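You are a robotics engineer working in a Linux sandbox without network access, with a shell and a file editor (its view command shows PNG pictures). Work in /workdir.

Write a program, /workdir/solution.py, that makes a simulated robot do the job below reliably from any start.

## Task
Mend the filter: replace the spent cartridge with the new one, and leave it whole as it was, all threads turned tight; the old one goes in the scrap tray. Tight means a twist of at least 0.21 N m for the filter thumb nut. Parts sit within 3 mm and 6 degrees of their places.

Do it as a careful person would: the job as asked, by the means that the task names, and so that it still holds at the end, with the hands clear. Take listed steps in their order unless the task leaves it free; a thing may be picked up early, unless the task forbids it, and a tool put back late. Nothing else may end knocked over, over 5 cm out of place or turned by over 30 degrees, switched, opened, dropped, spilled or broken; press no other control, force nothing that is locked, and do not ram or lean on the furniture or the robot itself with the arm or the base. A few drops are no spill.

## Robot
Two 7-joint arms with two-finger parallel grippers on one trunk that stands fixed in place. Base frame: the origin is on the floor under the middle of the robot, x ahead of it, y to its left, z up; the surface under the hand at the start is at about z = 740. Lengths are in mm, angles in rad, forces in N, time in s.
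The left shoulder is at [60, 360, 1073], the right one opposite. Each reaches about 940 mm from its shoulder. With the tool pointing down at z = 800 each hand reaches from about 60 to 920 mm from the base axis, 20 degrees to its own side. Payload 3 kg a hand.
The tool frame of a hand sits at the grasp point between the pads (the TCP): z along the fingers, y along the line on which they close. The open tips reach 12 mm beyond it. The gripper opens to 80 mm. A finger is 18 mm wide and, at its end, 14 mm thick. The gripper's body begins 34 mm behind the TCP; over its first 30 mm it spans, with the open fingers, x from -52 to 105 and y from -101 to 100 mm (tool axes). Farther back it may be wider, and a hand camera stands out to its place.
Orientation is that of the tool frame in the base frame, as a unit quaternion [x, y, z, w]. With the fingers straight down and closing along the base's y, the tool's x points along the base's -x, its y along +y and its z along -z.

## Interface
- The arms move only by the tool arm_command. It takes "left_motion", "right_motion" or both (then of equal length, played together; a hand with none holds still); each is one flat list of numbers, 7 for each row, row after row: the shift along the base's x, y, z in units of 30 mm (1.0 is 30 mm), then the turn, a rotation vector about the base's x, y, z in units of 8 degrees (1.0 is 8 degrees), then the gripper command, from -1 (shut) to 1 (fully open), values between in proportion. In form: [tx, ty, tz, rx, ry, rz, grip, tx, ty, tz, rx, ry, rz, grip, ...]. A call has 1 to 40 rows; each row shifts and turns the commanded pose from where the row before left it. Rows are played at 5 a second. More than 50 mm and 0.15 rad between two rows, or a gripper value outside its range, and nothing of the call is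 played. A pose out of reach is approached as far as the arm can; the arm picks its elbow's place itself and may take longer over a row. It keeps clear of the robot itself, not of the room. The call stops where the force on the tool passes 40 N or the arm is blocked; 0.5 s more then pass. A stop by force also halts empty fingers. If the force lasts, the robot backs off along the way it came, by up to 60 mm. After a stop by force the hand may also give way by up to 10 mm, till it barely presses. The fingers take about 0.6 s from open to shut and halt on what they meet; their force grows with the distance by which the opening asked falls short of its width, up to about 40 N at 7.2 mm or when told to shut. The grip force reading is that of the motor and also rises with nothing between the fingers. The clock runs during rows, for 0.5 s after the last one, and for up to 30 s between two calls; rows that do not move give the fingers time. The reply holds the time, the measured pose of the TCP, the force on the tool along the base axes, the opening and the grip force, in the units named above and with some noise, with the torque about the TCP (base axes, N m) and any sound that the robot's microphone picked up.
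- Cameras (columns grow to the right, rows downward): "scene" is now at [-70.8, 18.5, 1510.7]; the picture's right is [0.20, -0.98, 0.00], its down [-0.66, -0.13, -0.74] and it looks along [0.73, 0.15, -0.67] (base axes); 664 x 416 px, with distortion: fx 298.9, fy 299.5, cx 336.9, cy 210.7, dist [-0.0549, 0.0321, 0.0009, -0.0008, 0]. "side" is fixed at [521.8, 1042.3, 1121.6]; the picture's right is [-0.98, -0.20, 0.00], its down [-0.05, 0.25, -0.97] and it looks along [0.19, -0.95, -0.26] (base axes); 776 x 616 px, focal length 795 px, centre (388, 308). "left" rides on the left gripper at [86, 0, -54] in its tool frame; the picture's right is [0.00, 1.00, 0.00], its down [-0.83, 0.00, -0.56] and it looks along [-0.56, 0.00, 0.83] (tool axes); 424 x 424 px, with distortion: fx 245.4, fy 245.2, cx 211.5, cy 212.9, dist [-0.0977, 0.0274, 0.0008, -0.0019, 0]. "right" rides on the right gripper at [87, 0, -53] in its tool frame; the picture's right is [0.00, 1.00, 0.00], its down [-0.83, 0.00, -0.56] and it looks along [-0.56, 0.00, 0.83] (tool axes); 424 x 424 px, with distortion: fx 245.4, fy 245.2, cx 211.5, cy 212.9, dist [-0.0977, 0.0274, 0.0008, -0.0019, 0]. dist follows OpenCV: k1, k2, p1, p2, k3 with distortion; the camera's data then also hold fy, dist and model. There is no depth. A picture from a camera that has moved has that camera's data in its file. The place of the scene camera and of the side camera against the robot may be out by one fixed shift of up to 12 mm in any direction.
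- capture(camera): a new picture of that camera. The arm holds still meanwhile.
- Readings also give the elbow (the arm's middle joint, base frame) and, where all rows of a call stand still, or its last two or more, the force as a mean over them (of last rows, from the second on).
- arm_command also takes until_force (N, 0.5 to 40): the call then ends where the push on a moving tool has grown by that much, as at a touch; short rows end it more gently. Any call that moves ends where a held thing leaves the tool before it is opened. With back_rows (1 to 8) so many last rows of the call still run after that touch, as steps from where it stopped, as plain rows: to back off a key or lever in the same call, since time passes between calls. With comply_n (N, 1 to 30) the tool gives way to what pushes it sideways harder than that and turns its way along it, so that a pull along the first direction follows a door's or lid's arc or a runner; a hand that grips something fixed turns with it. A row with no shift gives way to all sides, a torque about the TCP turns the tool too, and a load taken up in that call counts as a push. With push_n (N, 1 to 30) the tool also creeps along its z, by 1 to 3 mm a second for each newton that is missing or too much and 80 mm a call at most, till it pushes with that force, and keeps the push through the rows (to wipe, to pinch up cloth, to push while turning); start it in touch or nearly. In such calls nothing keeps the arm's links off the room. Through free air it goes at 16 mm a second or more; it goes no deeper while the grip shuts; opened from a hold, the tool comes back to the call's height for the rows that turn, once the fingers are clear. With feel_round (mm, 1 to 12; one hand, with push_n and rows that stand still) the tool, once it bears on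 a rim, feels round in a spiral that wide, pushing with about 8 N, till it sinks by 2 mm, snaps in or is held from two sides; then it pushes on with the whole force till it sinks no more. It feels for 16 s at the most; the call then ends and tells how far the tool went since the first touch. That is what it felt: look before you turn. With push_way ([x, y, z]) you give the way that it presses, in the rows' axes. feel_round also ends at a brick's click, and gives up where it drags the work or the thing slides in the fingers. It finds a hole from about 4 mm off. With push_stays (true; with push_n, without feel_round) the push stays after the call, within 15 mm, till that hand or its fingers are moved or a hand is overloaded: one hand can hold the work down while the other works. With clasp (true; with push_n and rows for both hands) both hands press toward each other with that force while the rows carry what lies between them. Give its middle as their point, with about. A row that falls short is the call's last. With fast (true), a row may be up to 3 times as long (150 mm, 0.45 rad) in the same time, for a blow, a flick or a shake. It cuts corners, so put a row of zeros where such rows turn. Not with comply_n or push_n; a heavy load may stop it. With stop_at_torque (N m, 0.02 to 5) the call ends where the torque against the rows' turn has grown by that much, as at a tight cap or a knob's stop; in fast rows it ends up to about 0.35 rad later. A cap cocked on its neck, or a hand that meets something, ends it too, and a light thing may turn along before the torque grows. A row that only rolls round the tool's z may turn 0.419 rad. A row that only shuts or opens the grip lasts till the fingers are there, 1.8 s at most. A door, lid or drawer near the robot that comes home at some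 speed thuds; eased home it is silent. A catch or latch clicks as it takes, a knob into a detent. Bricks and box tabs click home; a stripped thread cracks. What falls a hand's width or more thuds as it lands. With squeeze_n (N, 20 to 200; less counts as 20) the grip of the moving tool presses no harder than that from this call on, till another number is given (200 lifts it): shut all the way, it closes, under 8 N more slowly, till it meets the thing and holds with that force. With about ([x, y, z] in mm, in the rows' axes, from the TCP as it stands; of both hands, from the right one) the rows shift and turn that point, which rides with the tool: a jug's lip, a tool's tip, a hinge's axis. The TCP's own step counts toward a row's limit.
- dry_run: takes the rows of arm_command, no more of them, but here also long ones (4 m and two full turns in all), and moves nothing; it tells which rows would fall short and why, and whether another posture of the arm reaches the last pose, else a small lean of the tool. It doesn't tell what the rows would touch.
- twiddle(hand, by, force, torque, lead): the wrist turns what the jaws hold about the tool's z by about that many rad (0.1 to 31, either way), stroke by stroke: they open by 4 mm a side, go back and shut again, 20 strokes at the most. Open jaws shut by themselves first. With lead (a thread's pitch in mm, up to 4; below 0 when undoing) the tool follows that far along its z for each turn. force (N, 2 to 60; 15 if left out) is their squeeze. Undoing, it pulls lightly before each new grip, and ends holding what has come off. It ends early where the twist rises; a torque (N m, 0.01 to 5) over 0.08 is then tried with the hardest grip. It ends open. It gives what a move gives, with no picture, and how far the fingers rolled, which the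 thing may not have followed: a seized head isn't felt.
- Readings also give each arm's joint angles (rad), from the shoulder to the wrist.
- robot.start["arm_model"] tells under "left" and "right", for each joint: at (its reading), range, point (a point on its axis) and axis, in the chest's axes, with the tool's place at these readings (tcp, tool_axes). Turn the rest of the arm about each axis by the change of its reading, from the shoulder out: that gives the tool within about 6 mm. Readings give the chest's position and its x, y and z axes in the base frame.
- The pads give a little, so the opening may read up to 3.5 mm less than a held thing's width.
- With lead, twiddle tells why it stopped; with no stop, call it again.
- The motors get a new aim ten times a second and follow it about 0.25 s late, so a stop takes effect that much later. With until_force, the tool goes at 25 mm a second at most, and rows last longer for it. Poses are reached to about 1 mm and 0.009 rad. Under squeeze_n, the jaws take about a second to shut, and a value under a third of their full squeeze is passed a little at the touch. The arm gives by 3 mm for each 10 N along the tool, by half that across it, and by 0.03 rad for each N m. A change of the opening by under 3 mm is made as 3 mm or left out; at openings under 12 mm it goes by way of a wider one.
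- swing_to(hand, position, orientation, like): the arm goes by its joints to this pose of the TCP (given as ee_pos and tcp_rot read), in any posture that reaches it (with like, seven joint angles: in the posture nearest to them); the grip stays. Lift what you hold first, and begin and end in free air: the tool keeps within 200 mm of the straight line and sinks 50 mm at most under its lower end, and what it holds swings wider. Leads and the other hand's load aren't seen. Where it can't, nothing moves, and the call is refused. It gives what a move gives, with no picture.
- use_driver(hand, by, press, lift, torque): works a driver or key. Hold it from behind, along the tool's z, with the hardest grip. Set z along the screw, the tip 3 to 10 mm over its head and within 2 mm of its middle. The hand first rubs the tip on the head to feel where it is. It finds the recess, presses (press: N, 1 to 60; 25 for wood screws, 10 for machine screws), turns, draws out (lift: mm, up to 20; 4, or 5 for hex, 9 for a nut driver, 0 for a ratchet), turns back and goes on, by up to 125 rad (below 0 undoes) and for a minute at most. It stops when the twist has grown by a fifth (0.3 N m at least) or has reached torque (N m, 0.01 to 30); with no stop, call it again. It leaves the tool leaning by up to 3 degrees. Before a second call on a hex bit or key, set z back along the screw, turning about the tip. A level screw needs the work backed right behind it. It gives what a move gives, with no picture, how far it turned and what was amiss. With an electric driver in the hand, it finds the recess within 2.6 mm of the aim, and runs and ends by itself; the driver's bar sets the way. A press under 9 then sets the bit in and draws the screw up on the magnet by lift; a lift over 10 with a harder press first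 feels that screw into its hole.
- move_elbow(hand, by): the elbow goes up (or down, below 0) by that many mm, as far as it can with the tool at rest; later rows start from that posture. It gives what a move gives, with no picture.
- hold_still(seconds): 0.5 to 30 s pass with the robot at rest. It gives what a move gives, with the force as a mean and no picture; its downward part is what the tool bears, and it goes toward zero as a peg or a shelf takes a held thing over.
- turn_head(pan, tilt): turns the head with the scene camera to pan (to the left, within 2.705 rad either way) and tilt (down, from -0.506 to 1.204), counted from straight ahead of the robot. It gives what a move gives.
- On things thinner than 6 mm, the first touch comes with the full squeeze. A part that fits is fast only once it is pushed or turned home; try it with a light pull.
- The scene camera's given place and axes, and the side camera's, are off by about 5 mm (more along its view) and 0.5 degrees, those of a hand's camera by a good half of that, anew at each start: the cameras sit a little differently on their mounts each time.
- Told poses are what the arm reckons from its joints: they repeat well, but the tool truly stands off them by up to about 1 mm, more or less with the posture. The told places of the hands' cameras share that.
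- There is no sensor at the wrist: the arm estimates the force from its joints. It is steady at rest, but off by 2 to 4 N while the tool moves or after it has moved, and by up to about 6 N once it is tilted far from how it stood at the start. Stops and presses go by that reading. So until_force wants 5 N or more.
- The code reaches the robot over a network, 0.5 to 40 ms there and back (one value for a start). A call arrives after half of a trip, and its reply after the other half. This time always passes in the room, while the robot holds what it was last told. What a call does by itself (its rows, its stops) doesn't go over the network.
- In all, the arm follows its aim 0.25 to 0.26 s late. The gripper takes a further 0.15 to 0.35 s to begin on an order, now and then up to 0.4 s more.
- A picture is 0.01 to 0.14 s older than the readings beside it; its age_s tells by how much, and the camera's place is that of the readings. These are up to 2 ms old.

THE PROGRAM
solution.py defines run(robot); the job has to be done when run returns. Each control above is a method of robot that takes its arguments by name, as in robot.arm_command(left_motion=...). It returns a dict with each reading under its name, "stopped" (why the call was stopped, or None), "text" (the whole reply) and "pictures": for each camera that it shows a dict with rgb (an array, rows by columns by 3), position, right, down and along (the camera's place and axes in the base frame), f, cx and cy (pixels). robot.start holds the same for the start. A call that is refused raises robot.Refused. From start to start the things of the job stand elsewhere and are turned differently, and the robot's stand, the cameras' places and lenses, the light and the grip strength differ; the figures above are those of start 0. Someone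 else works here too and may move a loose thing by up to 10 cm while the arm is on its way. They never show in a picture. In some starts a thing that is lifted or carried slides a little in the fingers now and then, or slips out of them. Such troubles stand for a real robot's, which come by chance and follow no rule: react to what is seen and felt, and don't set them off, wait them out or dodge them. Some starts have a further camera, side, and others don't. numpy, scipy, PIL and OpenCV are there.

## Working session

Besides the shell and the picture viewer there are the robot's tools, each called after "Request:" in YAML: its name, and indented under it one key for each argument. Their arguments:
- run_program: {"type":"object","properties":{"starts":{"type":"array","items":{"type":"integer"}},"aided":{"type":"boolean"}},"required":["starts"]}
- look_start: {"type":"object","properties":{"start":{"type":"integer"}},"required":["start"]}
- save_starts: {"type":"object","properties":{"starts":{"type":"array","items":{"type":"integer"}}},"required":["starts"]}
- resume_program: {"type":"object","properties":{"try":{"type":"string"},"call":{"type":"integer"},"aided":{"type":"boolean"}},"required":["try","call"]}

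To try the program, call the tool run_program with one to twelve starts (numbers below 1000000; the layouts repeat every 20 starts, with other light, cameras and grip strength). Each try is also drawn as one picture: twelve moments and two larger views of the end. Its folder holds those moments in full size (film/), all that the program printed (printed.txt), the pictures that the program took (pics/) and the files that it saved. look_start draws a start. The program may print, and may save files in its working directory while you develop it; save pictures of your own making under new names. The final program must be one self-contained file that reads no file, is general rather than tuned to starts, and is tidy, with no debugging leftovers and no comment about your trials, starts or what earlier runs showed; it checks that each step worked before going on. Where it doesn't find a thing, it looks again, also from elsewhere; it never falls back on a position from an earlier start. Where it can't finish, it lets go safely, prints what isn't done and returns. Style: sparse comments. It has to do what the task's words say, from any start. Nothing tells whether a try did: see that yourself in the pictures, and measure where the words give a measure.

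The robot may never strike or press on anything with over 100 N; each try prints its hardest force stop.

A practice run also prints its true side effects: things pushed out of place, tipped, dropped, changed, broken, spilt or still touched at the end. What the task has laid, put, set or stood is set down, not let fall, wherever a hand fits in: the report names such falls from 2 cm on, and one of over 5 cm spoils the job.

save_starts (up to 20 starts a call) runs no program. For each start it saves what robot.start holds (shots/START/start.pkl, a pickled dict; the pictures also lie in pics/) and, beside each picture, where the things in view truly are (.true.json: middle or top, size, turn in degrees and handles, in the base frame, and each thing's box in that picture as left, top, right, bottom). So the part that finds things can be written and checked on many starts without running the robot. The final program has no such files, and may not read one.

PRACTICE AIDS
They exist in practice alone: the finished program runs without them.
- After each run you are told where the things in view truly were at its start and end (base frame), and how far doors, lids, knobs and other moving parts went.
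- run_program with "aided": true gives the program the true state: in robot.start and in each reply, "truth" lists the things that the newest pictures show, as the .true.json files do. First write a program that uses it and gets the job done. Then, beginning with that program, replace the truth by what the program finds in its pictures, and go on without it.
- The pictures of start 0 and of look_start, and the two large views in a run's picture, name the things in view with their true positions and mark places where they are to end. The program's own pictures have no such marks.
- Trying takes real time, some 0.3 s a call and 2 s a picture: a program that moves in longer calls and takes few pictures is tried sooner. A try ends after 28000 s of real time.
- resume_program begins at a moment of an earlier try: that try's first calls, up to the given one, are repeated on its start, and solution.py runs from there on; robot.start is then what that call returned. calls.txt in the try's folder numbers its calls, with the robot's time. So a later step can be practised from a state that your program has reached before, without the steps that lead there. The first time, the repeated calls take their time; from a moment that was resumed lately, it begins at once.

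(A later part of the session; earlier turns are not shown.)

```bash
cd /workdir && ls && wc -l src/*.py && cat build.sh && cat src/arm.py
```

```text
a1.py
alib.py
bowls.pkl
build.sh
cal.pkl
common.py
core_old.py
drops1.py
dv.py
e.py
exp1.py
final.py
flip1.py
lg.py
mont.py
mv.py
o.txt
pics
runs
shots
solution.py
src
start0
t1.py
t10.py
t10b.py
t11.py
t12.py
t13.py
t14.py
t15.py
t16.py
t17.py
t18.py
t19.py
t2.py
t20.py
t21.py
t22.py
t23.py
t24.py
t25.py
t26.py
t27.py
t28.py
t29.py
t3.py
t30.py
t31.py
t32.py
t4.py
t5.py
t6.py
t7.py
t8.py
t9.py
v
vis0.py
  220 src/arm.py
  570 src/core.py
   92 src/dev.py
  736 src/job.py
 1618 total
#!/bin/bash
cd /workdir
cat src/core.py src/arm.py src/job.py > final.py
if [ "$1" = final ]; then cp final.py solution.py; else cat final.py src/dev.py $1 > solution.py; fi
python -c "import solution"


# ---------------------------------------------------------------- the arms

class Setback(Exception):
    """A step went wrong in a way that another attempt may mend."""


class OutOfReach(Setback):
    """The arm can't go where it was sent."""


class Slip(Setback):
    def __init__(self, part):
        super().__init__(f'the {part.name} slipped out')
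        self.part = part


class Stuck(Exception):
    """The job can't be finished."""


def orientation(yaw, tilt, bank=0):
    """The tool points down, turned by yaw; a tilt swings its tips ahead and its camera down, a bank to the left."""
    return Rot.from_euler('XZY', [bank, yaw, -tilt], degrees=True) * Rot.from_quat([0, 1, 0, 0])


def turned(turn, pose, shift=0):
    return np.r_[turn.apply(pose[:3]) + shift, turn.apply(pose[3:])]


def hand_points(opening):
    """Points on the fingers, the gripper's body, its camera and the wrist, in the tool frame."""
    body = [(x, y, -34 - 0.25 * abs(x)) for x in np.linspace(-52, 52, 11) for y in np.linspace(-101, 101, 21)]
    sides = [(x, y, z) for x in (-52, 52) for y in np.linspace(-101, 101, 17) for z in (-62, -80, -100)]
    camera = [(x, y, z) for x, z in ((66, -38), (80, -34), (93, -34), (105, -34), (108, -52), (112, -70), (95, -88))
              for y in (-22, -8, 8, 22)]
    fingers = [(x, side * (opening / 2 + y), z) for side in (-1, 1) for x in (-9, 0, 9)
               for y, z in ((0, 12), (7, 12), (14, 12), (0, -5), (15, -8), (23, -19), (32, -30))]
    wrist = [(*58 * way[:2], z) for way in heading(np.arange(0, 360, 20)) for z in (-125, -160, -200, -240, -280)]
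    return np.array(body + sides + camera + fingers + wrist)


class Arm:
    """One arm. Rows are relative, so it keeps the pose that was last asked for."""

    CAMERA = np.array([86.0, 0.0, -54.0])

    def __init__(self, robot, side):
        self.robot, self.side = robot, side
        self.sign = 1 if side == 'left' else -1
        self.shoulder = np.array([60.0, 360.0 * self.sign, 1073.0])
        self.home = np.array([330.0, 340.0 * self.sign, 1150.0])
        self.opening = 80.0
        self.mount = None
        self.part = self.hold = None
        self.slid = 0.0
        self.adopt(robot.start)

    def reading(self, name):
        return np.array(self.reply[f'{self.side}_{name}'], float)

    def adopt(self, reply):
        self.reply = reply
        self.at, self.turn = self.reading('ee_pos'), Rot.from_quat(self.reading('tcp_rot'))
        _, across, along = self.turn.as_matrix().T
        wound = self.bearing(self.at) + self.sign * np.degrees(self.reading('joint angles')[6])
        yaw = wound + (azimuth(across) - 90 - wound + 180) % 360 - 180
        self.angles = np.array([yaw, np.degrees(np.arctan2(along @ heading(yaw), -along[2]))])

    def bearing(self, point):
        return azimuth(point[:2] - self.shoulder[:2])

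    def windings(self, point, yaw):
        """The ways to write this yaw that the last joint can turn to."""
        return [y for y in (yaw - 360, yaw, yaw + 360) if -198 < self.sign * (y - self.bearing(point)) < 110]

    def spans(self, point, angles, spare=0):
        along = orientation(*angles).apply(UP)
        flange = point[:3] - 207 * along - self.shoulder
        return np.hypot(np.linalg.norm(np.cross(flange, along)) - 88, flange @ along) < 710 - spare

    def points(self, at, angles, opening=None, loaded=True):
        points = hand_points(self.opening if opening is None else opening)
        if loaded and self.part:
            points = np.r_[points, self.part.points(self.hold)]
        return orientation(*angles).apply(points) + at

    def rows(self, path, step, degrees=8):
        rows, at, turn = [], self.at, self.turn
        for point, angles in path:
            shift, spin = point - at, (orientation(*angles) * turn.inv()).as_rotvec(degrees=True)
            n = int(np.ceil(max(np.linalg.norm(shift) / step, np.linalg.norm(spin) / degrees, 1)))
            rows += [[*shift / 30 / n, *spin / 8 / n]] * n
            at, turn = point, orientation(*angles)
        return rows

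    def motion(self, rows):
        return {f'{self.side}_motion': [float(x) for row in rows for x in (*row, self.opening / 40 - 1)]}

    def reaches(self, path):
        """Whether the arm can go through these poses one after the other."""
        if not all(self.spans(*pose) for pose in path):
            return False
        steps = []
        for (a, turn_a), (b, turn_b) in zip([(self.at, self.angles), *path], path):
            n = int(np.max(np.abs(np.subtract(turn_b, turn_a))) // 35) + 1
            steps += zip(np.linspace(a, b, n + 1)[1:], np.linspace(turn_a, turn_b, n + 1)[1:])
        try:
            return 'every row is in reach' in self.robot.dry_run(**self.motion(self.rows(steps, 2000, 90)))['text']
        except self.robot.Refused:
            return False

    def heed(self, reply):
        """Takes in the reply to a move; returns why the move was stopped, if it was."""
        self.reply, stopped = reply, reply['stopped']
        slipped = self.part and (self.reading('gripper_width') < 8 or 'left the tool' in (stopped or ''))
        if stopped or slipped:
            self.adopt(reply)
        if slipped:
            lost, self.part = self.part, None
            raise Slip(lost)
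        return stopped

    def send(self, rows, **options):
        """Plays rows; True if a touch or a feel ended them."""
        for first in range(0, len(rows), 40):
            stopped = self.heed(self.robot.arm_command(**self.motion(rows[first:first + 40]), **options))
            if stopped and ('feel_round' in options or 'as was asked' in stopped):
                return True
            if stopped:
                raise Setback(stopped)
        return False

    def follow(self, path, step=30, **options):
        """Goes through (point, angles) poses; True if a touch ended it."""
        goal, angles = path[-1]
        far = np.linalg.norm(goal - self.at) > 3
        if self.send(self.rows(path, step), **options):
            return True
        self.adopt(self.reply)
        slack = (self.turn * orientation(*angles).inv()).as_rotvec()
        if np.linalg.norm(self.at - goal) > 4 or np.linalg.norm(slack) > 0.05:
            raise OutOfReach(f'the {self.side} arm fell short')
        self.at = goal + 0.5 * far * (self.at - goal)
        self.turn = Rot.from_rotvec(0.5 * far * slack) * orientation(*angles)
        self.angles = np.array(angles, float)
        return False

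    def unbank(self, clear, upright):
        """Draws a level hand back and points it down again, even if its load slips meanwhile."""
        try:
            self.follow([clear, upright] if abs(self.turn.apply(UP)[2]) < 0.5 else [upright], 25)
        except Slip:
            self.follow([upright], 25)
        self.angles = self.angles[:2]

    def winged(self):
        """Whether the elbow sticks out toward the wall on the right."""
        return self.reading('elbow')[1] < -430

    def raise_elbow(self):
        with suppress(self.robot.Refused):
            self.heed(self.robot.move_elbow(hand=self.side, by=200))
            self.adopt(self.reply)

    def twisted(self):
        """Whether the upper arm or the forearm has rolled far from its usual posture."""
        return np.max(np.abs(self.reading('joint angles')[[2, 4]])) > 1.5

    def swing(self, at, angles):
        """Goes through free air by its joints, to end in its usual posture."""
        out = self.sign * np.radians(self.bearing(at))
        like = [-out, 0, 0, 2.4, 0, 1, self.sign * np.radians(angles[0]) - out]
        try:
            stopped = self.heed(self.robot.swing_to(hand=self.side, position=at.tolist(), like=like,
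                                                    orientation=orientation(*angles).as_quat().tolist()))
        except self.robot.Refused as refusal:
            raise OutOfReach(str(refusal))
        self.adopt(self.reply)
        if stopped:
            raise Setback(stopped)

    def lift(self, by, step=15):
        self.follow([(self.at + by * UP, self.angles)], step)

    def lower(self, goal, step):
        """Goes down to the goal or to a touch, which it tries twice; returns how far it stayed above the goal."""
        touched = np.inf
        while self.follow([(goal, self.angles)], step, until_force=7):
            above = self.at[2] - goal[2]
            if above < 1 or touched - above < 1.5:
                return above
            touched = above
            self.lift(2.5)
            step = min(step, 1.5)
        return 0.0

    def jaws(self, opening, squeeze=40):
        if opening:
            self.part = self.hold = None
        self.opening = opening
        self.send([[0] * 6], squeeze_n=squeeze)
        return self.reading('gripper_width')

    def grasp(self, part, pose):
        """Notes that the shut fingers hold this part."""
        self.part, self.slid = part, 0.0
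        self.hold = turned(self.turn.inv(), pose - np.r_[self.at, 0, 0, 0]) * [1, 0, 1, 1, 0, 1]
        self.hold[3:] = unit(self.hold[3:])

    def twiddle(self, **options):
        self.adopt(self.robot.twiddle(hand=self.side, **options))
        self.opening = float(self.reading('gripper_width'))
        return self.reply['stopped']

    def look(self, close=False):
        """A picture; what is close lies in the hand's shade, where its colour can't be trusted."""
        pic = self.robot.capture(camera=self.side)['pictures'][self.side]
        return View(pic, np.zeros(6) if self.mount is None else self.mount, self.reading('gripper_width'), not close)
```

```bash
cd /workdir && cat src/job.py | head -420
```

```text
# ---------------------------------------------------------------- the job

TIGHT = 0.25  # N m, a margin over the 0.21 that is asked for
Grasp = namedtuple('Grasp', 'cost at angles width axis')


def release_tilt(part, tilt):
    """The tool's tilt for letting go of a part that is upright at `tilt`, and how far the part then leans."""
    tall = part.height > 50
    chosen = np.clip(tilt, -50, 48 if tall else 22)
    if tall and abs(tilt - chosen) > 6:
        chosen = tilt - 90 * np.sign(tilt)
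        return chosen, 90 if -50 <= chosen <= 22 else np.inf
    return chosen, abs(tilt - chosen)


class Job:
    def __init__(self, robot):
        self.robot = robot
        self.bench = Bench()
        self.arms = [Arm(robot, 'left'), Arm(robot, 'right')]
        self.doubted = self.gauged = np.zeros(6)

    # ------------------------------------------------------------ getting about

    def travel(self, goal, angles, swings=2):
        """Takes the tool to the goal, or as near over it as is clear. A load goes low and slowly."""
        arm = self.arm
        n = int(max(apart(goal, arm.at) / 20, np.max(np.abs(angles - arm.angles)) / 7)) + 2
        points, turns = np.linspace(arm.at, goal, n), np.linspace(arm.angles, angles, n)
        need = np.array([p[2] + self.bench.rise(arm.points(p, a), 13, 19) for p, a in zip(points, turns)])
        if need.max() > 1200:
            raise OutOfReach('there is no clear way')
        need[1:], need[:-1] = np.maximum(need[1:], need[:-1]), np.maximum(need[:-1], need[1:])
        need = np.maximum(need, min(arm.at[2], goal[2]) if arm.part else points[:, 2])
        need[[0, -1]] = np.maximum(need[[0, -1]], points[[0, -1], 2])
        steps = np.arange(n)
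        points[:, 2] = np.max(need - 25 * abs(steps[:, None] - steps), 1)
        if points[0, 2] > arm.at[2] + 1:
            arm.lift(points[0, 2] - arm.at[2], 15 if arm.part else 25)
        path, stage = list(zip(points, turns)), 4 if arm.side == 'right' else n
        for first in range(1, n, stage):
            if arm.winged():
                arm.raise_elbow()
                if swings and abs(arm.reading('joint angles')[0]) > 1.3:
                    self.untwist()
                    return self.travel(goal, angles, swings - 1)
            arm.follow(path[first:first + stage], 33)

    def untwist(self):
        """Rises into free air and brings the arm back to its usual posture there."""
        arm = self.arm
        with suppress(OutOfReach):
            arm.lift(max(self.bench.rise(arm.points(arm.at, arm.angles), 100, 70), 0), 25)
        with suppress(OutOfReach):
            arm.swing(arm.at, arm.angles)

    def retire(self):
        """Takes the empty hand out of the way, and the arm back to its usual posture."""
        with suppress(OutOfReach):
            self.travel(self.arm.home, np.zeros(2))
            if not self.arm.twisted():
                return
        self.arm.swing(self.arm.home, (0, 0))

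    def use(self, arm, precisely=True):
        if arm is not self.arm:
            self.retire()
            self.arm = arm
        if precisely and arm.mount is None:
            self.calibrate()

    def peer(self, point, distance, slant, yaws=(0,)):
        """A picture of the point from that distance and slant, at the first yaw that leaves the hand clear."""
        arm, options = self.arm, []
        arm.opening = 80.0
        ways = [(yaw, 0) for yaw in yaws if yaw in arm.windings(point, yaw)]
        for yaw, tilt in ways + [(arm.bearing(point), tilt) for tilt in (10, 20, 30, 40, 50)]:
            off = np.radians(max(slant - tilt, min(slant, 28)))
            sight = Arm.CAMERA + distance * np.array([-np.sin(off), 0, np.cos(off)])
            at = point[:3] - orientation(yaw, tilt).apply(sight)
            rise = max(self.bench.rise(arm.points(at, (yaw, tilt)), 13, 19), 0)
            if arm.spans(at + rise * UP, (yaw, tilt), 8):
                options.append((rise + len(options) + 3 * tilt, at, np.array([yaw, tilt], float)))
        if not options:
            raise OutOfReach(f'the {arm.side} hand can\'t get a look')
        self.travel(*min(options, key=lambda option: option[0])[1:])
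        return arm.look()

    def overview(self):
        return self.peer(self.bench.place(-90, 0), 470, 26)

    def scene(self):
        return View(self.robot.capture(camera='scene')['pictures']['scene'])

    # ------------------------------------------------------------ finding things

    def first_looks(self):
        yield self.scene()
        for self.arm in self.arms:
            yield self.peer(np.array([600.0, 120.0 * self.arm.sign, TABLE]), 500, 30)
            self.retire()
        for pan in (0.0, 0.5, -0.5):
            self.robot.turn_head(pan=pan, tilt=0.8)
            yield self.scene()

    def survey(self):
        bench = self.bench
        for self.arm in self.arms:
            self.retire()
        for view in self.first_looks():
            guess = best(bench.search(bench.head, view))
            if guess.score < POSSIBLE:
                continue
            self.use(min(self.arms, key=lambda arm: apart(arm.shoulder, guess.pose)), False)
            for shift in ([-90, 0, 0], [-110, 60, 0], [-110, -60, 0]):
                view = self.peer(guess.pose[:3] + shift, 490, 26)
                head = best(bench.search(bench.head, view, guess.pose))
                board = best(bench.search(bench.board, view, guess.pose))
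                tray = best(bench.search(bench.tray, view))
                if min(head.score, board.score, tray.score) > LIKELY:
                    bench.put_head(head.pose)
                    bench.board.pose, bench.tray.pose = board.pose, tray.pose
                    new = best(bench.search(bench.new, view))
                    bench.new.pose = new.pose if new.score > LIKELY else None
                    self.use(min(self.arms, key=self.stretch))
                    return
        raise Stuck('the filter, its board or the scrap tray was not found')

    def stretch(self, arm):
        """How far the arm would have to reach to do the whole job; a tilted tool reaches farther."""
        things = ((self.bench.head, 0), (self.bench.tray, 80), (self.bench.new, 60))
        return max(apart(arm.shoulder, thing.pose) - gain for thing, gain in things if thing.pose is not None)

    def calibrate(self):
        """Finds how the hand's camera sits on its mount, from pictures of the filter from several sides."""
        arm, bench = self.arm, self.bench
        for _ in range(3):
            views = []
            for yaw, distance in ((0, 200), (65, 200), (65, 135), (0, 135), (-75, 135), (-75, 200)):
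                slant = np.degrees(np.arcsin(Arm.CAMERA[0] / distance))
                yaw += 0.3 * arm.bearing(bench.head.pose)
                views.append(self.peer(np.r_[bench.head.pose[:2], 890], distance, slant, [yaw]))
                if len(views) == 1:
                    bench.track(bench.head, views[0], 2)
            tops = [part for part in bench.stack if part is not bench.bowl][-1:]
            head, slack = (self.gauged, 0.7) if apart(self.gauged, bench.head.pose) < 12 else (bench.head.pose, 5)

            def model(x):
                for view in views:
                    view.remount(x[:6])
                edges = outline(bench.head.shape, views, x[6:12])
                for part in tops:
                    edges += outline(part.shape, views, np.r_[x[6:8], part.pose[2] + x[12], UP])
                return edges
            spread = [3, 3, 3, 0.01, 0.01, 0.01, slack, slack, 0, 0.1, 0.1, 0, 0.3]
            x = settle(model, np.r_[np.zeros(6), head, 0], spread, (12, 10, 8, 6, 4, 3, 2.5, 2.5))
            model(x)
            if min(agreement(bench.head.shape, view, x[6:12])[0] for view in views) > POSSIBLE:
                arm.mount, self.gauged = x[:6], np.r_[x[6:9], unit(x[9:12])]
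                bench.put_head(self.gauged.copy())
                return
            bench.refresh(self.overview())
        raise Stuck('the filter can\'t be seen well enough')

    def examine(self, part, guess):
        """Two close looks at a part that lies loose; sets its pose if they agree."""
        bench = self.bench
        for aside in (0, 50, -50):
            views = [self.peer(guess, 150 + part.height, 16)]
            matches = bench.search(part, views[0], guess)
            if best(matches).score < POSSIBLE:
                return False
            moved, guess = apart(matches[0].pose, guess), matches[0].pose
            if moved > 45:
                continue
            part.pose, lying = guess, 30 < lean_of(guess) < 150
            yaws = sorted(range(-90, 91, 30), key=lambda y: abs((y - lying * azimuth(guess[3:]) - aside + 90) % 180 - 90))
            views.append(self.peer(guess, 112 + 0.8 * part.height, 44, yaws))
            views = [bench.unexplained(view, part) for view in views]
            matches = [m for m in matches if apart(m.pose, guess) < 30] + bench.search(part, views[1], guess, 30)
            score, part.pose = self.weigh(part, views, matches)
            worse, better = sorted(merit(part, view, part.pose) for view in views)
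            if score > LIKELY and worse > POSSIBLE or better > SURE and worse > 0.2:
                if part is bench.bowl and lying:
                    self.find_closed_end(views)
                return True
            part.pose = None
        return False

    def find_closed_end(self, views):
        """Points the lying bowl's axis at its closed end, which is the bluer one."""
        pose = self.bench.bowl.pose
        top, foot = (rings(pose, [(r, z) for r in (9, 12, 16, 19)]) for z in (46, -46))
        if sum(view.blue(top) - view.blue(foot) for view in views) < 0:
            pose[3:] *= -1

    def weigh(self, part, views, matches):
        """Of several readings of a part, the one that all views bear out best; it may lean on something."""
        resting = []
        for _, pose in matches:
            score, fitted = refine(part, views, pose, np.add(part.spread(pose), [0, 0, 0.7, 0, 0, 0]))
            fitted[2] = pose[2]
            resting.append(Match(score, fitted))
        resting.sort(key=lambda m: -m.score)
        plain, odd = resting[0], []
        for _, pose in resting[:4]:
            score, pose = refine(part, views, pose, [10, 10, 10, .4, .4, .4], (12, 10, 8, 6, 4, 3, 2.5))
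            differs = abs(lean_of(pose) - lean_of(plain.pose)) > 7 or abs(pose[2] - plain.pose[2]) > 5
            if differs and self.bench.propped(part, pose):
                odd.append(Match(score - 0.07, pose))
        return best([plain, *odd])

    def veiled(self, view):
        """Whether the plate's yellow is dulled, as it is behind the bowl."""
        head = self.bench.head.pose
        near = azimuth(view.eye - head[:3])
        disc = np.r_[head[:2], self.bench.plate.seat - 3] + 17 * heading(near + np.arange(-80, 81, 10))
        base = np.r_[head[:2], BASE] + 55 * heading(near + np.arange(-60, 61, 10))
        return view.blue(base) - view.blue(disc) < 0.8

    def height_on_rod(self, part, views):
        """The best match of a part that is threaded on the rod; its seat is favoured."""
        rises = np.arange(0, ROD_TOP + part.height / 2 - part.seat + 1)
        poses = self.bench.seated(part) + rises[:, None] * np.eye(6)[2]
        scores = np.mean([agreement(part.shape, view, poses) for view in views], 0)
        k = np.argmax(scores + 0.03 * (rises == 0))
        return Match(scores[k], poses[k])

    def examine_rod(self, part):
        """Looks at the filter from three sides; sets the part's pose if it is on the rod."""
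        bench, views = self.bench, []
        for yaw, distance, slant in ((-55, 210, 30), (55, 190, 34), (0, 145, 38)):
            views.append(self.peer(np.r_[bench.head.pose[:2], 890], distance, slant, [yaw]))
            if len(views) == 1 and not bench.track(bench.head, views[0], 2):
                bench.refresh(self.overview())
                raise Setback('the filter is not where it was')
            part.pose = self.height_on_rod(part, views).pose
        head = refine(bench.head, views, bench.head.pose, bench.head.spread(bench.head.pose))
        if head.score < POSSIBLE:
            raise Setback('the filter is not where it was')
        bench.put_head(head.pose)
        if part is bench.bowl:
            part.pose = self.seat_bowl() if sum(self.veiled(view) for view in views) > 1 else None
        else:
            match = self.height_on_rod(part, views)
            part.pose = match.pose if match.score > POSSIBLE else None
        return part.pose is not None

    def seat_bowl(self):
        """Feels for the top of the clear bowl. If it hangs on the rod's tip, centres it and lets it down."""
        arm, bench, bowl = self.arm, self.bench, self.bench.bowl
        seated = bowl.pose = bench.seated(bowl)
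        top, axis = seated[2] + bowl.height / 2, seated[:3] * [1, 1, 0]
        for across in (0, 90, 0, 90, 0):
            angles = np.array([arm.bearing(seated) - across * arm.sign, 0])
            spot = axis - 18 * heading(angles[0]) + (top + 12 - 8) * UP
            self.travel(spot + 105 * UP, angles)
            arm.jaws(6)
            excess = arm.lower(spot, 5) - 8
            arm.lift(30)
            arm.jaws(80)
            if excess < 3:
                return seated if excess > -4 else None
            grip = axis + (seated[2] + bowl.grips[0]) * UP
            arm.follow([(np.r_[axis[:2], arm.at[2]], angles)])
            arm.lower(grip + excess * UP, 5)
            arm.jaws(0, 20)
            arm.lower(grip, 1.5)
            arm.jaws(80)
            arm.lift(50)
        raise Setback('the bowl hangs askew on the rod')

    def lookouts(self):
        """Pictures that between them cover the table, and cover it again from the side."""
        places = (-260, 0), (-260, 280), (-260, -280), (60, -250), (60, 250), (-100, 400), (-100, -430), (230, -300)
        for yaw in (0, 50):
            yield self.overview()
            for back, left in places:
                point = self.bench.place(back, left)
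                if apart(self.arm.shoulder, point) > 850:
                    self.use(min(self.arms, key=lambda arm: apart(arm.shoulder, point)), False)
                with suppress(OutOfReach):
                    yield self.peer(point, 380, 22, [yaw * np.sign(self.arm.bearing(point)), 0])

    def locate(self, part, goal):
        """Finds a part afresh, with the hand that is then to move it toward the goal."""
        bench, refuted = self.bench, []
        if self.arm.twisted():
            self.retire()
        if part in bench.stack:
            self.use(self.arm_for(bench.seated(part), part.tilt))
            if self.examine_rod(part):
                return
            bench.stack.remove(part)
        for count, view in enumerate(self.lookouts()):
            bench.refresh(view)
            guesses = [] if part.pose is None else [part.pose]
            part.pose = None
            for score, pose in bench.search(part, view):
                tries = sum(apart(pose, other) < 40 for other in refuted + 2 * guesses)
                if score > POSSIBLE and tries < 2:
                    guesses.append(pose)
            for guess in guesses[:2]:
                self.use(self.arm_for(guess, part.tilt, goal))
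                with suppress(OutOfReach):
                    if self.examine(part, guess):
                        return
                part.pose = None
                refuted.append(guess)
            if count == 0 and len(bench.stack) == len(bench.under(part)):
                self.use(self.arm_for(bench.seated(part), 0))
                if self.examine_rod(part):
                    bench.stack.append(part)
                    return
        raise Stuck(f'the {part.name} was not found')

    def arm_for(self, point, tilt, goal=None):
        """The arm in use, unless only the other one gets to the point, or on from there to the goal."""
        def gets_to(arm, target):
            return target is None or arm.spans(target[:3] + 20 * UP, (arm.bearing(target), tilt * 0.6), 5)
        return max(self.arms, key=lambda arm: (gets_to(arm, point), gets_to(arm, goal), arm is self.arm))

    # ------------------------------------------------------------ taking

    def yaw_cost(self, point, yaw, tilt):
        return abs(yaw - self.arm.bearing(point) * abs(tilt) / 70) / 6

    def grasps(self, part):
        """Ways to take a part where it lies, those first from which it can best be stood up."""
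        arm, found = self.arm, []
        for axis in (part.pose[3:], -part.pose[3:])[:1 + part.two_ended]:
            lean = lean_of(np.r_[part.pose[:3], axis])
            level = lean < 12 or lean > 155
            yaws = np.arange(-180, 180, 15.0) if level else azimuth(axis) + np.array([0, 180])
            for yaw in [y for each in yaws for y in arm.windings(part.pose, each)]:
                if lean > 155:
                    at = part.pose[:3] + part.grips[0] * UP
                    cost = 400 + self.yaw_cost(part.pose, yaw, 0)
                    found += [Grasp(cost, at, np.array([yaw, 0.0]), 2 * part.radius, axis)] * (not part.two_ended)
                    continue
                for tilt in (0, 45, -45, 20, -20, -35, -50):
                    upright_at = tilt + np.degrees(np.arctan2(axis @ heading(yaw), axis[2])) * (lean > 12)
                    last_tilt, last_lean = release_tilt(part, upright_at)
                    width, height = part.width, np.interp(abs(upright_at), (0, 45), part.grips)
                    if part.height < 50 and lean > 12:
                        width, height = 2 * part.radius, np.mean(part.profile[part.profile[:, 0] > part.radius - 1, 1])
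                    elif abs(upright_at) > 70:
                        height *= 0.3
                    cost = 3 * last_lean + abs(last_tilt - part.tilt) + abs(tilt) / 4 + self.yaw_cost(part.pose, yaw, tilt)
                    found.append(Grasp(cost, part.pose[:3] + height * axis, np.array([yaw, tilt], float), width, axis))
        return sorted((g for g in found if np.isfinite(g.cost)), key=lambda g: g.cost)

    def choose_grasp(self, part):
        arm, lean = self.arm, lean_of(part.pose)
        for grasp in self.grasps(part):
            if not arm.spans(grasp.at, grasp.angles):
                continue
            for opening in (min(grasp.width + 26, 80), grasp.width + 12):
                rise = self.bench.rise(arm.points(grasp.at, grasp.angles, opening), 4, 2, [part])
                if rise < (2.5 if lean < 12 and part.height < 50 else 8):
                    at = grasp.at + max(rise, 0) * UP
                    if arm.reaches([(at + 70 * UP, grasp.angles), (at, grasp.angles)]):
                        return grasp._replace(at=at), opening
                    break
        return None, None

    def confirm(self, part):
        """Checks that a part is still there, unless a fresh search has already refuted that doubt."""
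        thing = self.bench.head if part in self.bench.stack else part
        if apart(thing.pose, self.doubted) < 3:
            return
        view = self.arm.look(close=thing is part)
        seen = refine(thing, [view], thing.pose, [5, 5, 0, 0, 0, 0])
        if view.share(thing) > 0.7 and (seen.score < 0.4 or apart(seen.pose, thing.pose) > 4):
            self.doubted = thing.pose.copy()
            raise Setback(f'the {thing.name} has moved')

    def take(self, part):
        arm, bench = self.arm, self.bench
        if part is bench.nut and part in bench.stack:
            return self.unscrew()
        grasp, opening = self.choose_grasp(part)
        if grasp is None:
            return self.make_room(part)
        arm.opening = opening
        self.travel(grasp.at + max(part.height - 30, 45) * UP, grasp.angles)
        self.confirm(part)
        if arm.lower(grasp.at, 5) > 3:
            raise Setback(f'the hand met something at the {part.name}')
        if part not in bench.stack:
            self.confirm(part)
        if abs(arm.jaws(0) - grasp.width + 1) > 4:
            raise Setback(f'the fingers missed the {part.name}')
        part.pose[3:] = grasp.axis
        self.lifted(part)
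        if abs(self.upright_tilt()) > 150:
            self.turn_over()

    def turn_over(self):
        """Passes the held part to the other hand, which takes it by its other end."""
        giver, part = self.arm, self.arm.part
        taker, = (arm for arm in self.arms if arm is not giver)

        def pose(arm, distance, bank=90):
            return np.array([430.0, 50 + distance * arm.sign, 1000.0]), np.array([90 * (arm is giver), 0, bank]) * -arm.sign
        taker.opening = min(part.width + 26, 80)
        try:
            for self.arm in (giver, taker):
                at, angles = pose(self.arm, 220, 0)
                self.travel(at, angles[:2])
                self.arm.swing(at, angles)
        finally:
            self.arm = giver
        try:
            giver.follow([pose(giver, 160), pose(giver, giver.hold[2])], 25)
            taker.follow([pose(taker, 160), pose(taker, part.grips[0] + 35)], 25)
```

```bash
cd /workdir && sed -n 420,740p src/job.py
```

```text
            taker.follow([pose(taker, 160), pose(taker, part.grips[0] + 35)], 25)
            touched = taker.follow([pose(taker, part.grips[0])], 5, until_force=12)
            if touched or abs(taker.jaws(0, 20) - part.width) > 5:
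                taker.jaws(80)
                raise Setback(f'the {part.name} could not be passed on')
            taker.grasp(part, turned(giver.turn, giver.hold, giver.at))
            giver.jaws(80)
            taker.jaws(0)
        finally:
            self.arm, idle = (giver, taker) if giver.part else (taker, giver)
            for arm in (idle, self.arm):
                arm.unbank(pose(arm, 160), pose(arm, 220, 0))
            self.arm, busy = idle, self.arm
            self.use(busy, False)

    def lifted(self, part):
        self.arm.grasp(part, part.pose)
        part.pose = None
        if part in self.bench.stack:
            self.bench.stack.remove(part)

    def make_room(self, part):
        """Moves away what keeps the hand from this part: another loose one, or the top of the filter."""
        bench = self.bench
        near = [p for p in bench.loose() if p is not part and apart(p.pose, part.pose) < 140]
        for other in sorted(near, key=lambda p: apart(p.pose, part.pose)):
            if self.examine(other, other.pose) and self.choose_grasp(other)[0] is not None:
                self.take(other)
                self.set_aside()
                break
        else:
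            if bench.stack and part not in bench.stack and apart(part.pose, bench.head.pose) < 140:
                top = bench.stack[-1]
                self.persist(self.throw_out if top is bench.spent else self.take_off, top)
        raise Setback(f'there was no room to take the {part.name}')

    def grip_nut(self):
        arm, bench = self.arm, self.bench
        at = np.r_[bench.head.pose[:2], bench.nut.pose[2] + bench.nut.grips[0]]
        arm.opening = 48.0
        self.travel(at, np.array([arm.bearing(at) - 30 * arm.sign, 0]))
        if arm.lower(at, 5) > 3:
            raise Setback('the hand met something at the thumb nut')

    def unscrew(self):
        arm, nut = self.arm, self.bench.nut
        self.grip_nut()
        for force in (30, 30, 30, 40, 50, 60):
            stopped = arm.twiddle(by=-31.0, force=force, lead=-1.25)
            if stopped:
                break
        if 'come off' not in (stopped or '') or abs(arm.jaws(0) - nut.width) > 4:
            raise Setback('the thumb nut did not come off')
        nut.pose = np.r_[arm.at - nut.grips[0] * UP, UP]
        self.lifted(nut)

    # ------------------------------------------------------------ putting down

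    def upright_tilt(self):
        return np.degrees(np.arctan2(-self.arm.hold[3], -self.arm.hold[5]))

    def placing(self, spots, level):
        """A pose of the tool that puts the held part down on one of the spots."""
        arm, part = self.arm, self.arm.part
        tilt, lean = release_tilt(part, self.upright_tilt() if abs(self.upright_tilt()) < 150 else 0)
        for spot in spots:
            def cost(yaw):
                axis = orientation(yaw, tilt).apply(arm.hold[3:])
                return abs(azimuth(axis)) if lean == 90 else self.yaw_cost(spot, yaw, tilt)
            for yaw in sorted((y for each in np.arange(-180, 180, 15.0) for y in arm.windings(spot, each)), key=cost)[:12]:
                angles = np.array([yaw, tilt])
                pose = turned(orientation(*angles), arm.hold)
                at = np.r_[spot[:2], level + part.rest(lean_of(pose))] - pose[:3]
                if (self.bench.rise(arm.points(at, angles, part.width + 20, False), 6, 0) < 0.5
                        and arm.reaches([(at + 60 * UP, angles), (at, angles)])):
                    return at, angles
        return None, None

    def set_down(self, at, angles):
        arm, part = self.arm, self.arm.part
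        self.travel(at, angles)
        if not 0 < arm.lower(at - (8 + arm.slid) * UP, 1.5) < 36 + arm.slid:
            raise Setback(f'the {part.name} did not come to stand')
        self.let_go()

    def let_go(self):
        arm, part = self.arm, self.arm.part
        part.pose = turned(arm.turn, arm.hold, arm.at)
        arm.jaws(min(arm.reading('gripper_width') + 26, 80))
        arm.lift(max(self.bench.rise(arm.points(arm.at, arm.angles), 20, 15), 15), 10)

    def free_spots(self, part):
        """Bare places on the table before the board that both hands reach, the handiest first."""
        bench = self.bench
        spots = np.array([bench.place(back, left) for back in (-180, -210, -240, -270) for left in range(-330, 331, 15)])
        room = [(bench.head.pose, 200), (bench.tray.pose, 170)]
        room += [(p.pose, 90 if max(p.height, part.height) < 50 else 155) for p in bench.loose()]
        cost = apart(spots, bench.head.pose) + sum(6 * np.maximum(wanted - apart(spots, at), 0) for at, wanted in room)
        cost += sum(4 * np.maximum(apart(spots, arm.shoulder) - 740, 0) for arm in self.arms)
        if part.height < 50 and bench.bowl in bench.stack:
            cost += 6 * np.maximum(155 - apart(spots, spots[cost.argmin()]), 0)
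        return spots[np.argsort(cost)][:40:4]

    def set_aside(self):
        at, angles = self.placing(self.free_spots(self.arm.part), TABLE)
        if at is None:
            raise Stuck(f'there is no place for the {self.arm.part.name}')
        self.set_down(at, angles)

    def scrap(self):
        arm, bench = self.arm, self.bench
        for _ in range(3):
            aim = bench.tray.pose[:3].copy()
            at, angles = self.placing([aim, aim + 15 * unit(arm.at - aim)], TRAY_FLOOR)
            if at is None:
                break
            self.travel(at - 110 * heading(angles[0]) + 70 * UP, angles)
            bench.track(bench.tray, arm.look(), 8)
            if apart(bench.tray.pose, aim) < 1:
                return self.set_down(at, angles)
        self.set_aside()

    # ------------------------------------------------------------ building up

    def check_hold(self):
        """Measures how far the part has slid down in the fingers."""
        arm, part = self.arm, self.arm.part
        turn = Rot.from_quat(arm.reading('tcp_rot'))
        slides = np.arange(-2, part.height / 2 + 12 + turn.apply(arm.hold[:3])[2] + part.tilt / 9, 0.5)
        if len(slides) < 12:
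            return
        poses = turned(turn, arm.hold, arm.reading('ee_pos')) - slides[:, None] * np.eye(6)[2]
        scores = agreement(part.shape[:1], arm.look(close=True), poses)
        if scores.max() > max(POSSIBLE, scores[slides <= 2].max() + 0.06):
            arm.slid += slides[scores.argmax()]
            arm.hold[:3] -= slides[scores.argmax()] * turn.inv().apply(UP)

    def over_rod(self, angles, foot):
        """Where the TCP is when the held part's foot is on the rod's axis at that height."""
        pose = turned(orientation(*angles), self.arm.hold)
        return np.r_[self.bench.head.pose[:2], foot + self.arm.part.height / 2] - pose[:3]

    def fit(self):
        """Threads the held part onto the rod."""
        arm, bench, part = self.arm, self.bench, self.arm.part
        seat = part.seat - part.height / 2 + 8 * (part is bench.nut)
        for yaw in sorted(np.arange(-90, 91, 15.0), key=lambda y: self.yaw_cost(bench.head.pose, y, part.tilt)):
            angles = np.array([yaw, part.tilt], float)
            low, high = self.over_rod(angles, seat), self.over_rod(angles, ROD_TOP + 20)
            if (bench.rise(arm.points(low, angles, part.width + 20, False), 2, 0) < 3
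                    and arm.reaches([(high, angles), (low, angles)])):
                break
        else:
            self.set_aside()
            raise Setback(f'the {arm.side} hand can\'t bring the {part.name} to the rod')
        self.travel(high - 3.4 * part.tilt * heading(yaw), angles)
        self.check_hold()
        bench.track(bench.head, arm.look(), 1.5)
        self.travel(self.over_rod(angles, ROD_TOP + 20), angles)
        if part.tilt:
            self.check_hold()
        arm.follow([(self.over_rod(angles, ROD_TOP + 8), angles)], 10)
        for attempt in range(4):
            if not arm.lower(np.r_[arm.at[:2], self.over_rod(angles, seat - 12 - arm.slid)[2]], 2.5):
                raise Setback(f'the {part.name} did not come to rest on the filter')
            if self.foot() > seat + 3:
                self.check_hold()
            if self.foot() < seat + 4 or attempt == 3:
                break
            arm.send([[0] * 6] * 3, push_n=10, feel_round=5, push_way=[0, 0, -1])
            arm.adopt(arm.reply)
            arm.lift(1)
        if self.foot() > (seat + 9 if part is bench.bowl else ROD_TOP - 6):
            raise Setback(f'the {part.name} did not go onto the rod')
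        bench.stack.append(part)
        self.let_go()

    def foot(self):
        arm = self.arm
        return turned(arm.turn, arm.hold, arm.at)[2] - arm.part.height / 2

    def run_down(self):
        """Screws the nut on until it bears; True if it is then at its seat."""
        arm, nut = self.arm, self.bench.nut
        self.grip_nut()
        for _ in range(5):
            if arm.twiddle(by=31.0, force=30, lead=1.25, torque=0.33):
                break
        arm.jaws(50)
        if not self.examine_rod(nut):
            raise Setback('the thumb nut is not on the rod')
        return nut.pose[2] - nut.seat <= 2

    def twist(self):
        """Rolls the tool a little clockwise and returns the torque that it then feels."""
        self.arm.send([[0, 0, 0, 0, 0, -2.5 / 8]])
        return self.arm.reading('torque')[2]

    def pull_tight(self):
        """A last firm stroke; True if the nut resists it with more than the twist that the task asks for."""
        arm = self.arm
        self.grip_nut()
        idle = np.mean([self.twist() for _ in range(8)][1:])
        arm.jaws(0, 200)
        felt = [self.twist() - idle for _ in range(6)]
        while len(felt) < 14 and np.mean(felt[-5:]) < TIGHT:
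            felt.append(self.twist() - idle)
        arm.jaws(50)
        arm.adopt(arm.reply)
        return np.mean(felt[-5:]) >= TIGHT

    # ------------------------------------------------------------ the steps

    def recover(self, setback=None):
        """Gets the hand empty and clear."""
        arm = self.arm
        if arm.part:
            return self.set_aside()
        slip = isinstance(setback, Slip)
        arm.jaws(80 if slip else min(max(arm.opening, arm.reading('gripper_width') + 16), 80))
        with suppress(OutOfReach):
            arm.lift(max(min(990 - arm.at[2], 150), 0), 15)
        if isinstance(setback, OutOfReach):
            self.retire()
        if slip and apart(arm.at, self.bench.head.pose) < 50:
            self.bench.stack.append(setback.part)

    def persist(self, step, *parts):
        """Repeats a step until it reports that it is done."""
        trouble = None
        for _ in range(12):
            try:
                if trouble:
                    self.recover(trouble)
                trouble = None
                if step(*parts):
                    return
            except Setback as setback:
                trouble = setback
                print('Setback:', setback)
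        raise Stuck(trouble or 'it does not stay in place')

    def take_off(self, part):
        bench = self.bench
        self.locate(part, None)
        if part not in bench.stack and lean_of(part.pose) < 5 and apart(part.pose, bench.head.pose) > 150:
            return True
        self.take(part)
        upright = abs(self.upright_tilt() - part.tilt) < 3
        self.set_aside()
        return upright

    def throw_out(self, part):
        self.locate(part, self.bench.tray.pose)
        if part not in self.bench.stack and self.bench.in_tray(part):
            return True
        self.take(part)
        self.scrap()

    def put_on(self, part):
        bench = self.bench
        self.locate(part, bench.seated(part))
        if part in bench.stack and part.pose[2] - part.seat < (12 if part is bench.nut else 3):
            return True
        ready = part not in bench.stack and lean_of(part.pose) < 4
        missing = [p for p in bench.under(part) if p not in bench.stack]
        if missing and ready and apart(part.pose, bench.head.pose) > 150:
            self.persist(self.put_on, missing[0])
            return False
        self.take(part)
        if ready and not missing and abs(self.upright_tilt() - part.tilt) < 3:
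            self.fit()
        else:
            self.set_aside()
        return False

    def screw_on(self, part):
        if not self.put_on(part):
            return False
        if self.run_down():
            return self.pull_tight()
        self.persist(self.take_off, part)
        self.persist(self.take_off, self.bench.bowl)
        return False

    def steps(self):
        b = self.bench
        return [('take off the thumb nut', self.take_off, b.nut), ('take off the bowl', self.take_off, b.bowl),
                ('take off the pressure plate', self.take_off, b.plate),
                ('put the spent cartridge in the scrap tray', self.throw_out, b.spent),
                ('fit the new cartridge', self.put_on, b.new), ('fit the pressure plate', self.put_on, b.plate),
                ('fit the bowl', self.put_on, b.bowl), ('screw the thumb nut tight', self.screw_on, b.nut),
                ('see that the spent cartridge is still in the tray', self.throw_out, b.spent)]

    def finish(self):
        """Leaves the hand empty and out of the way."""
        for _ in range(2):
            try:
                if self.arm.part or self.arm.opening < 20:
                    self.recover()
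                return self.retire()
            except (Setback, Stuck, self.robot.Refused) as error:
                print('While clearing the hand:', error)


def run(robot):
    job = Job(robot)
    todo = job.steps()
    try:
        job.survey()
        while todo:
            job.persist(*todo[0][1:])
            todo.pop(0)
        print('The filter has its new cartridge and is tight; the spent one is in the scrap tray.')
    except (Setback, Stuck, robot.Refused) as error:
        print(f'Stopped, because {error}. Not done:', '; '.join(name for name, _, _ in todo))
    job.finish()
```

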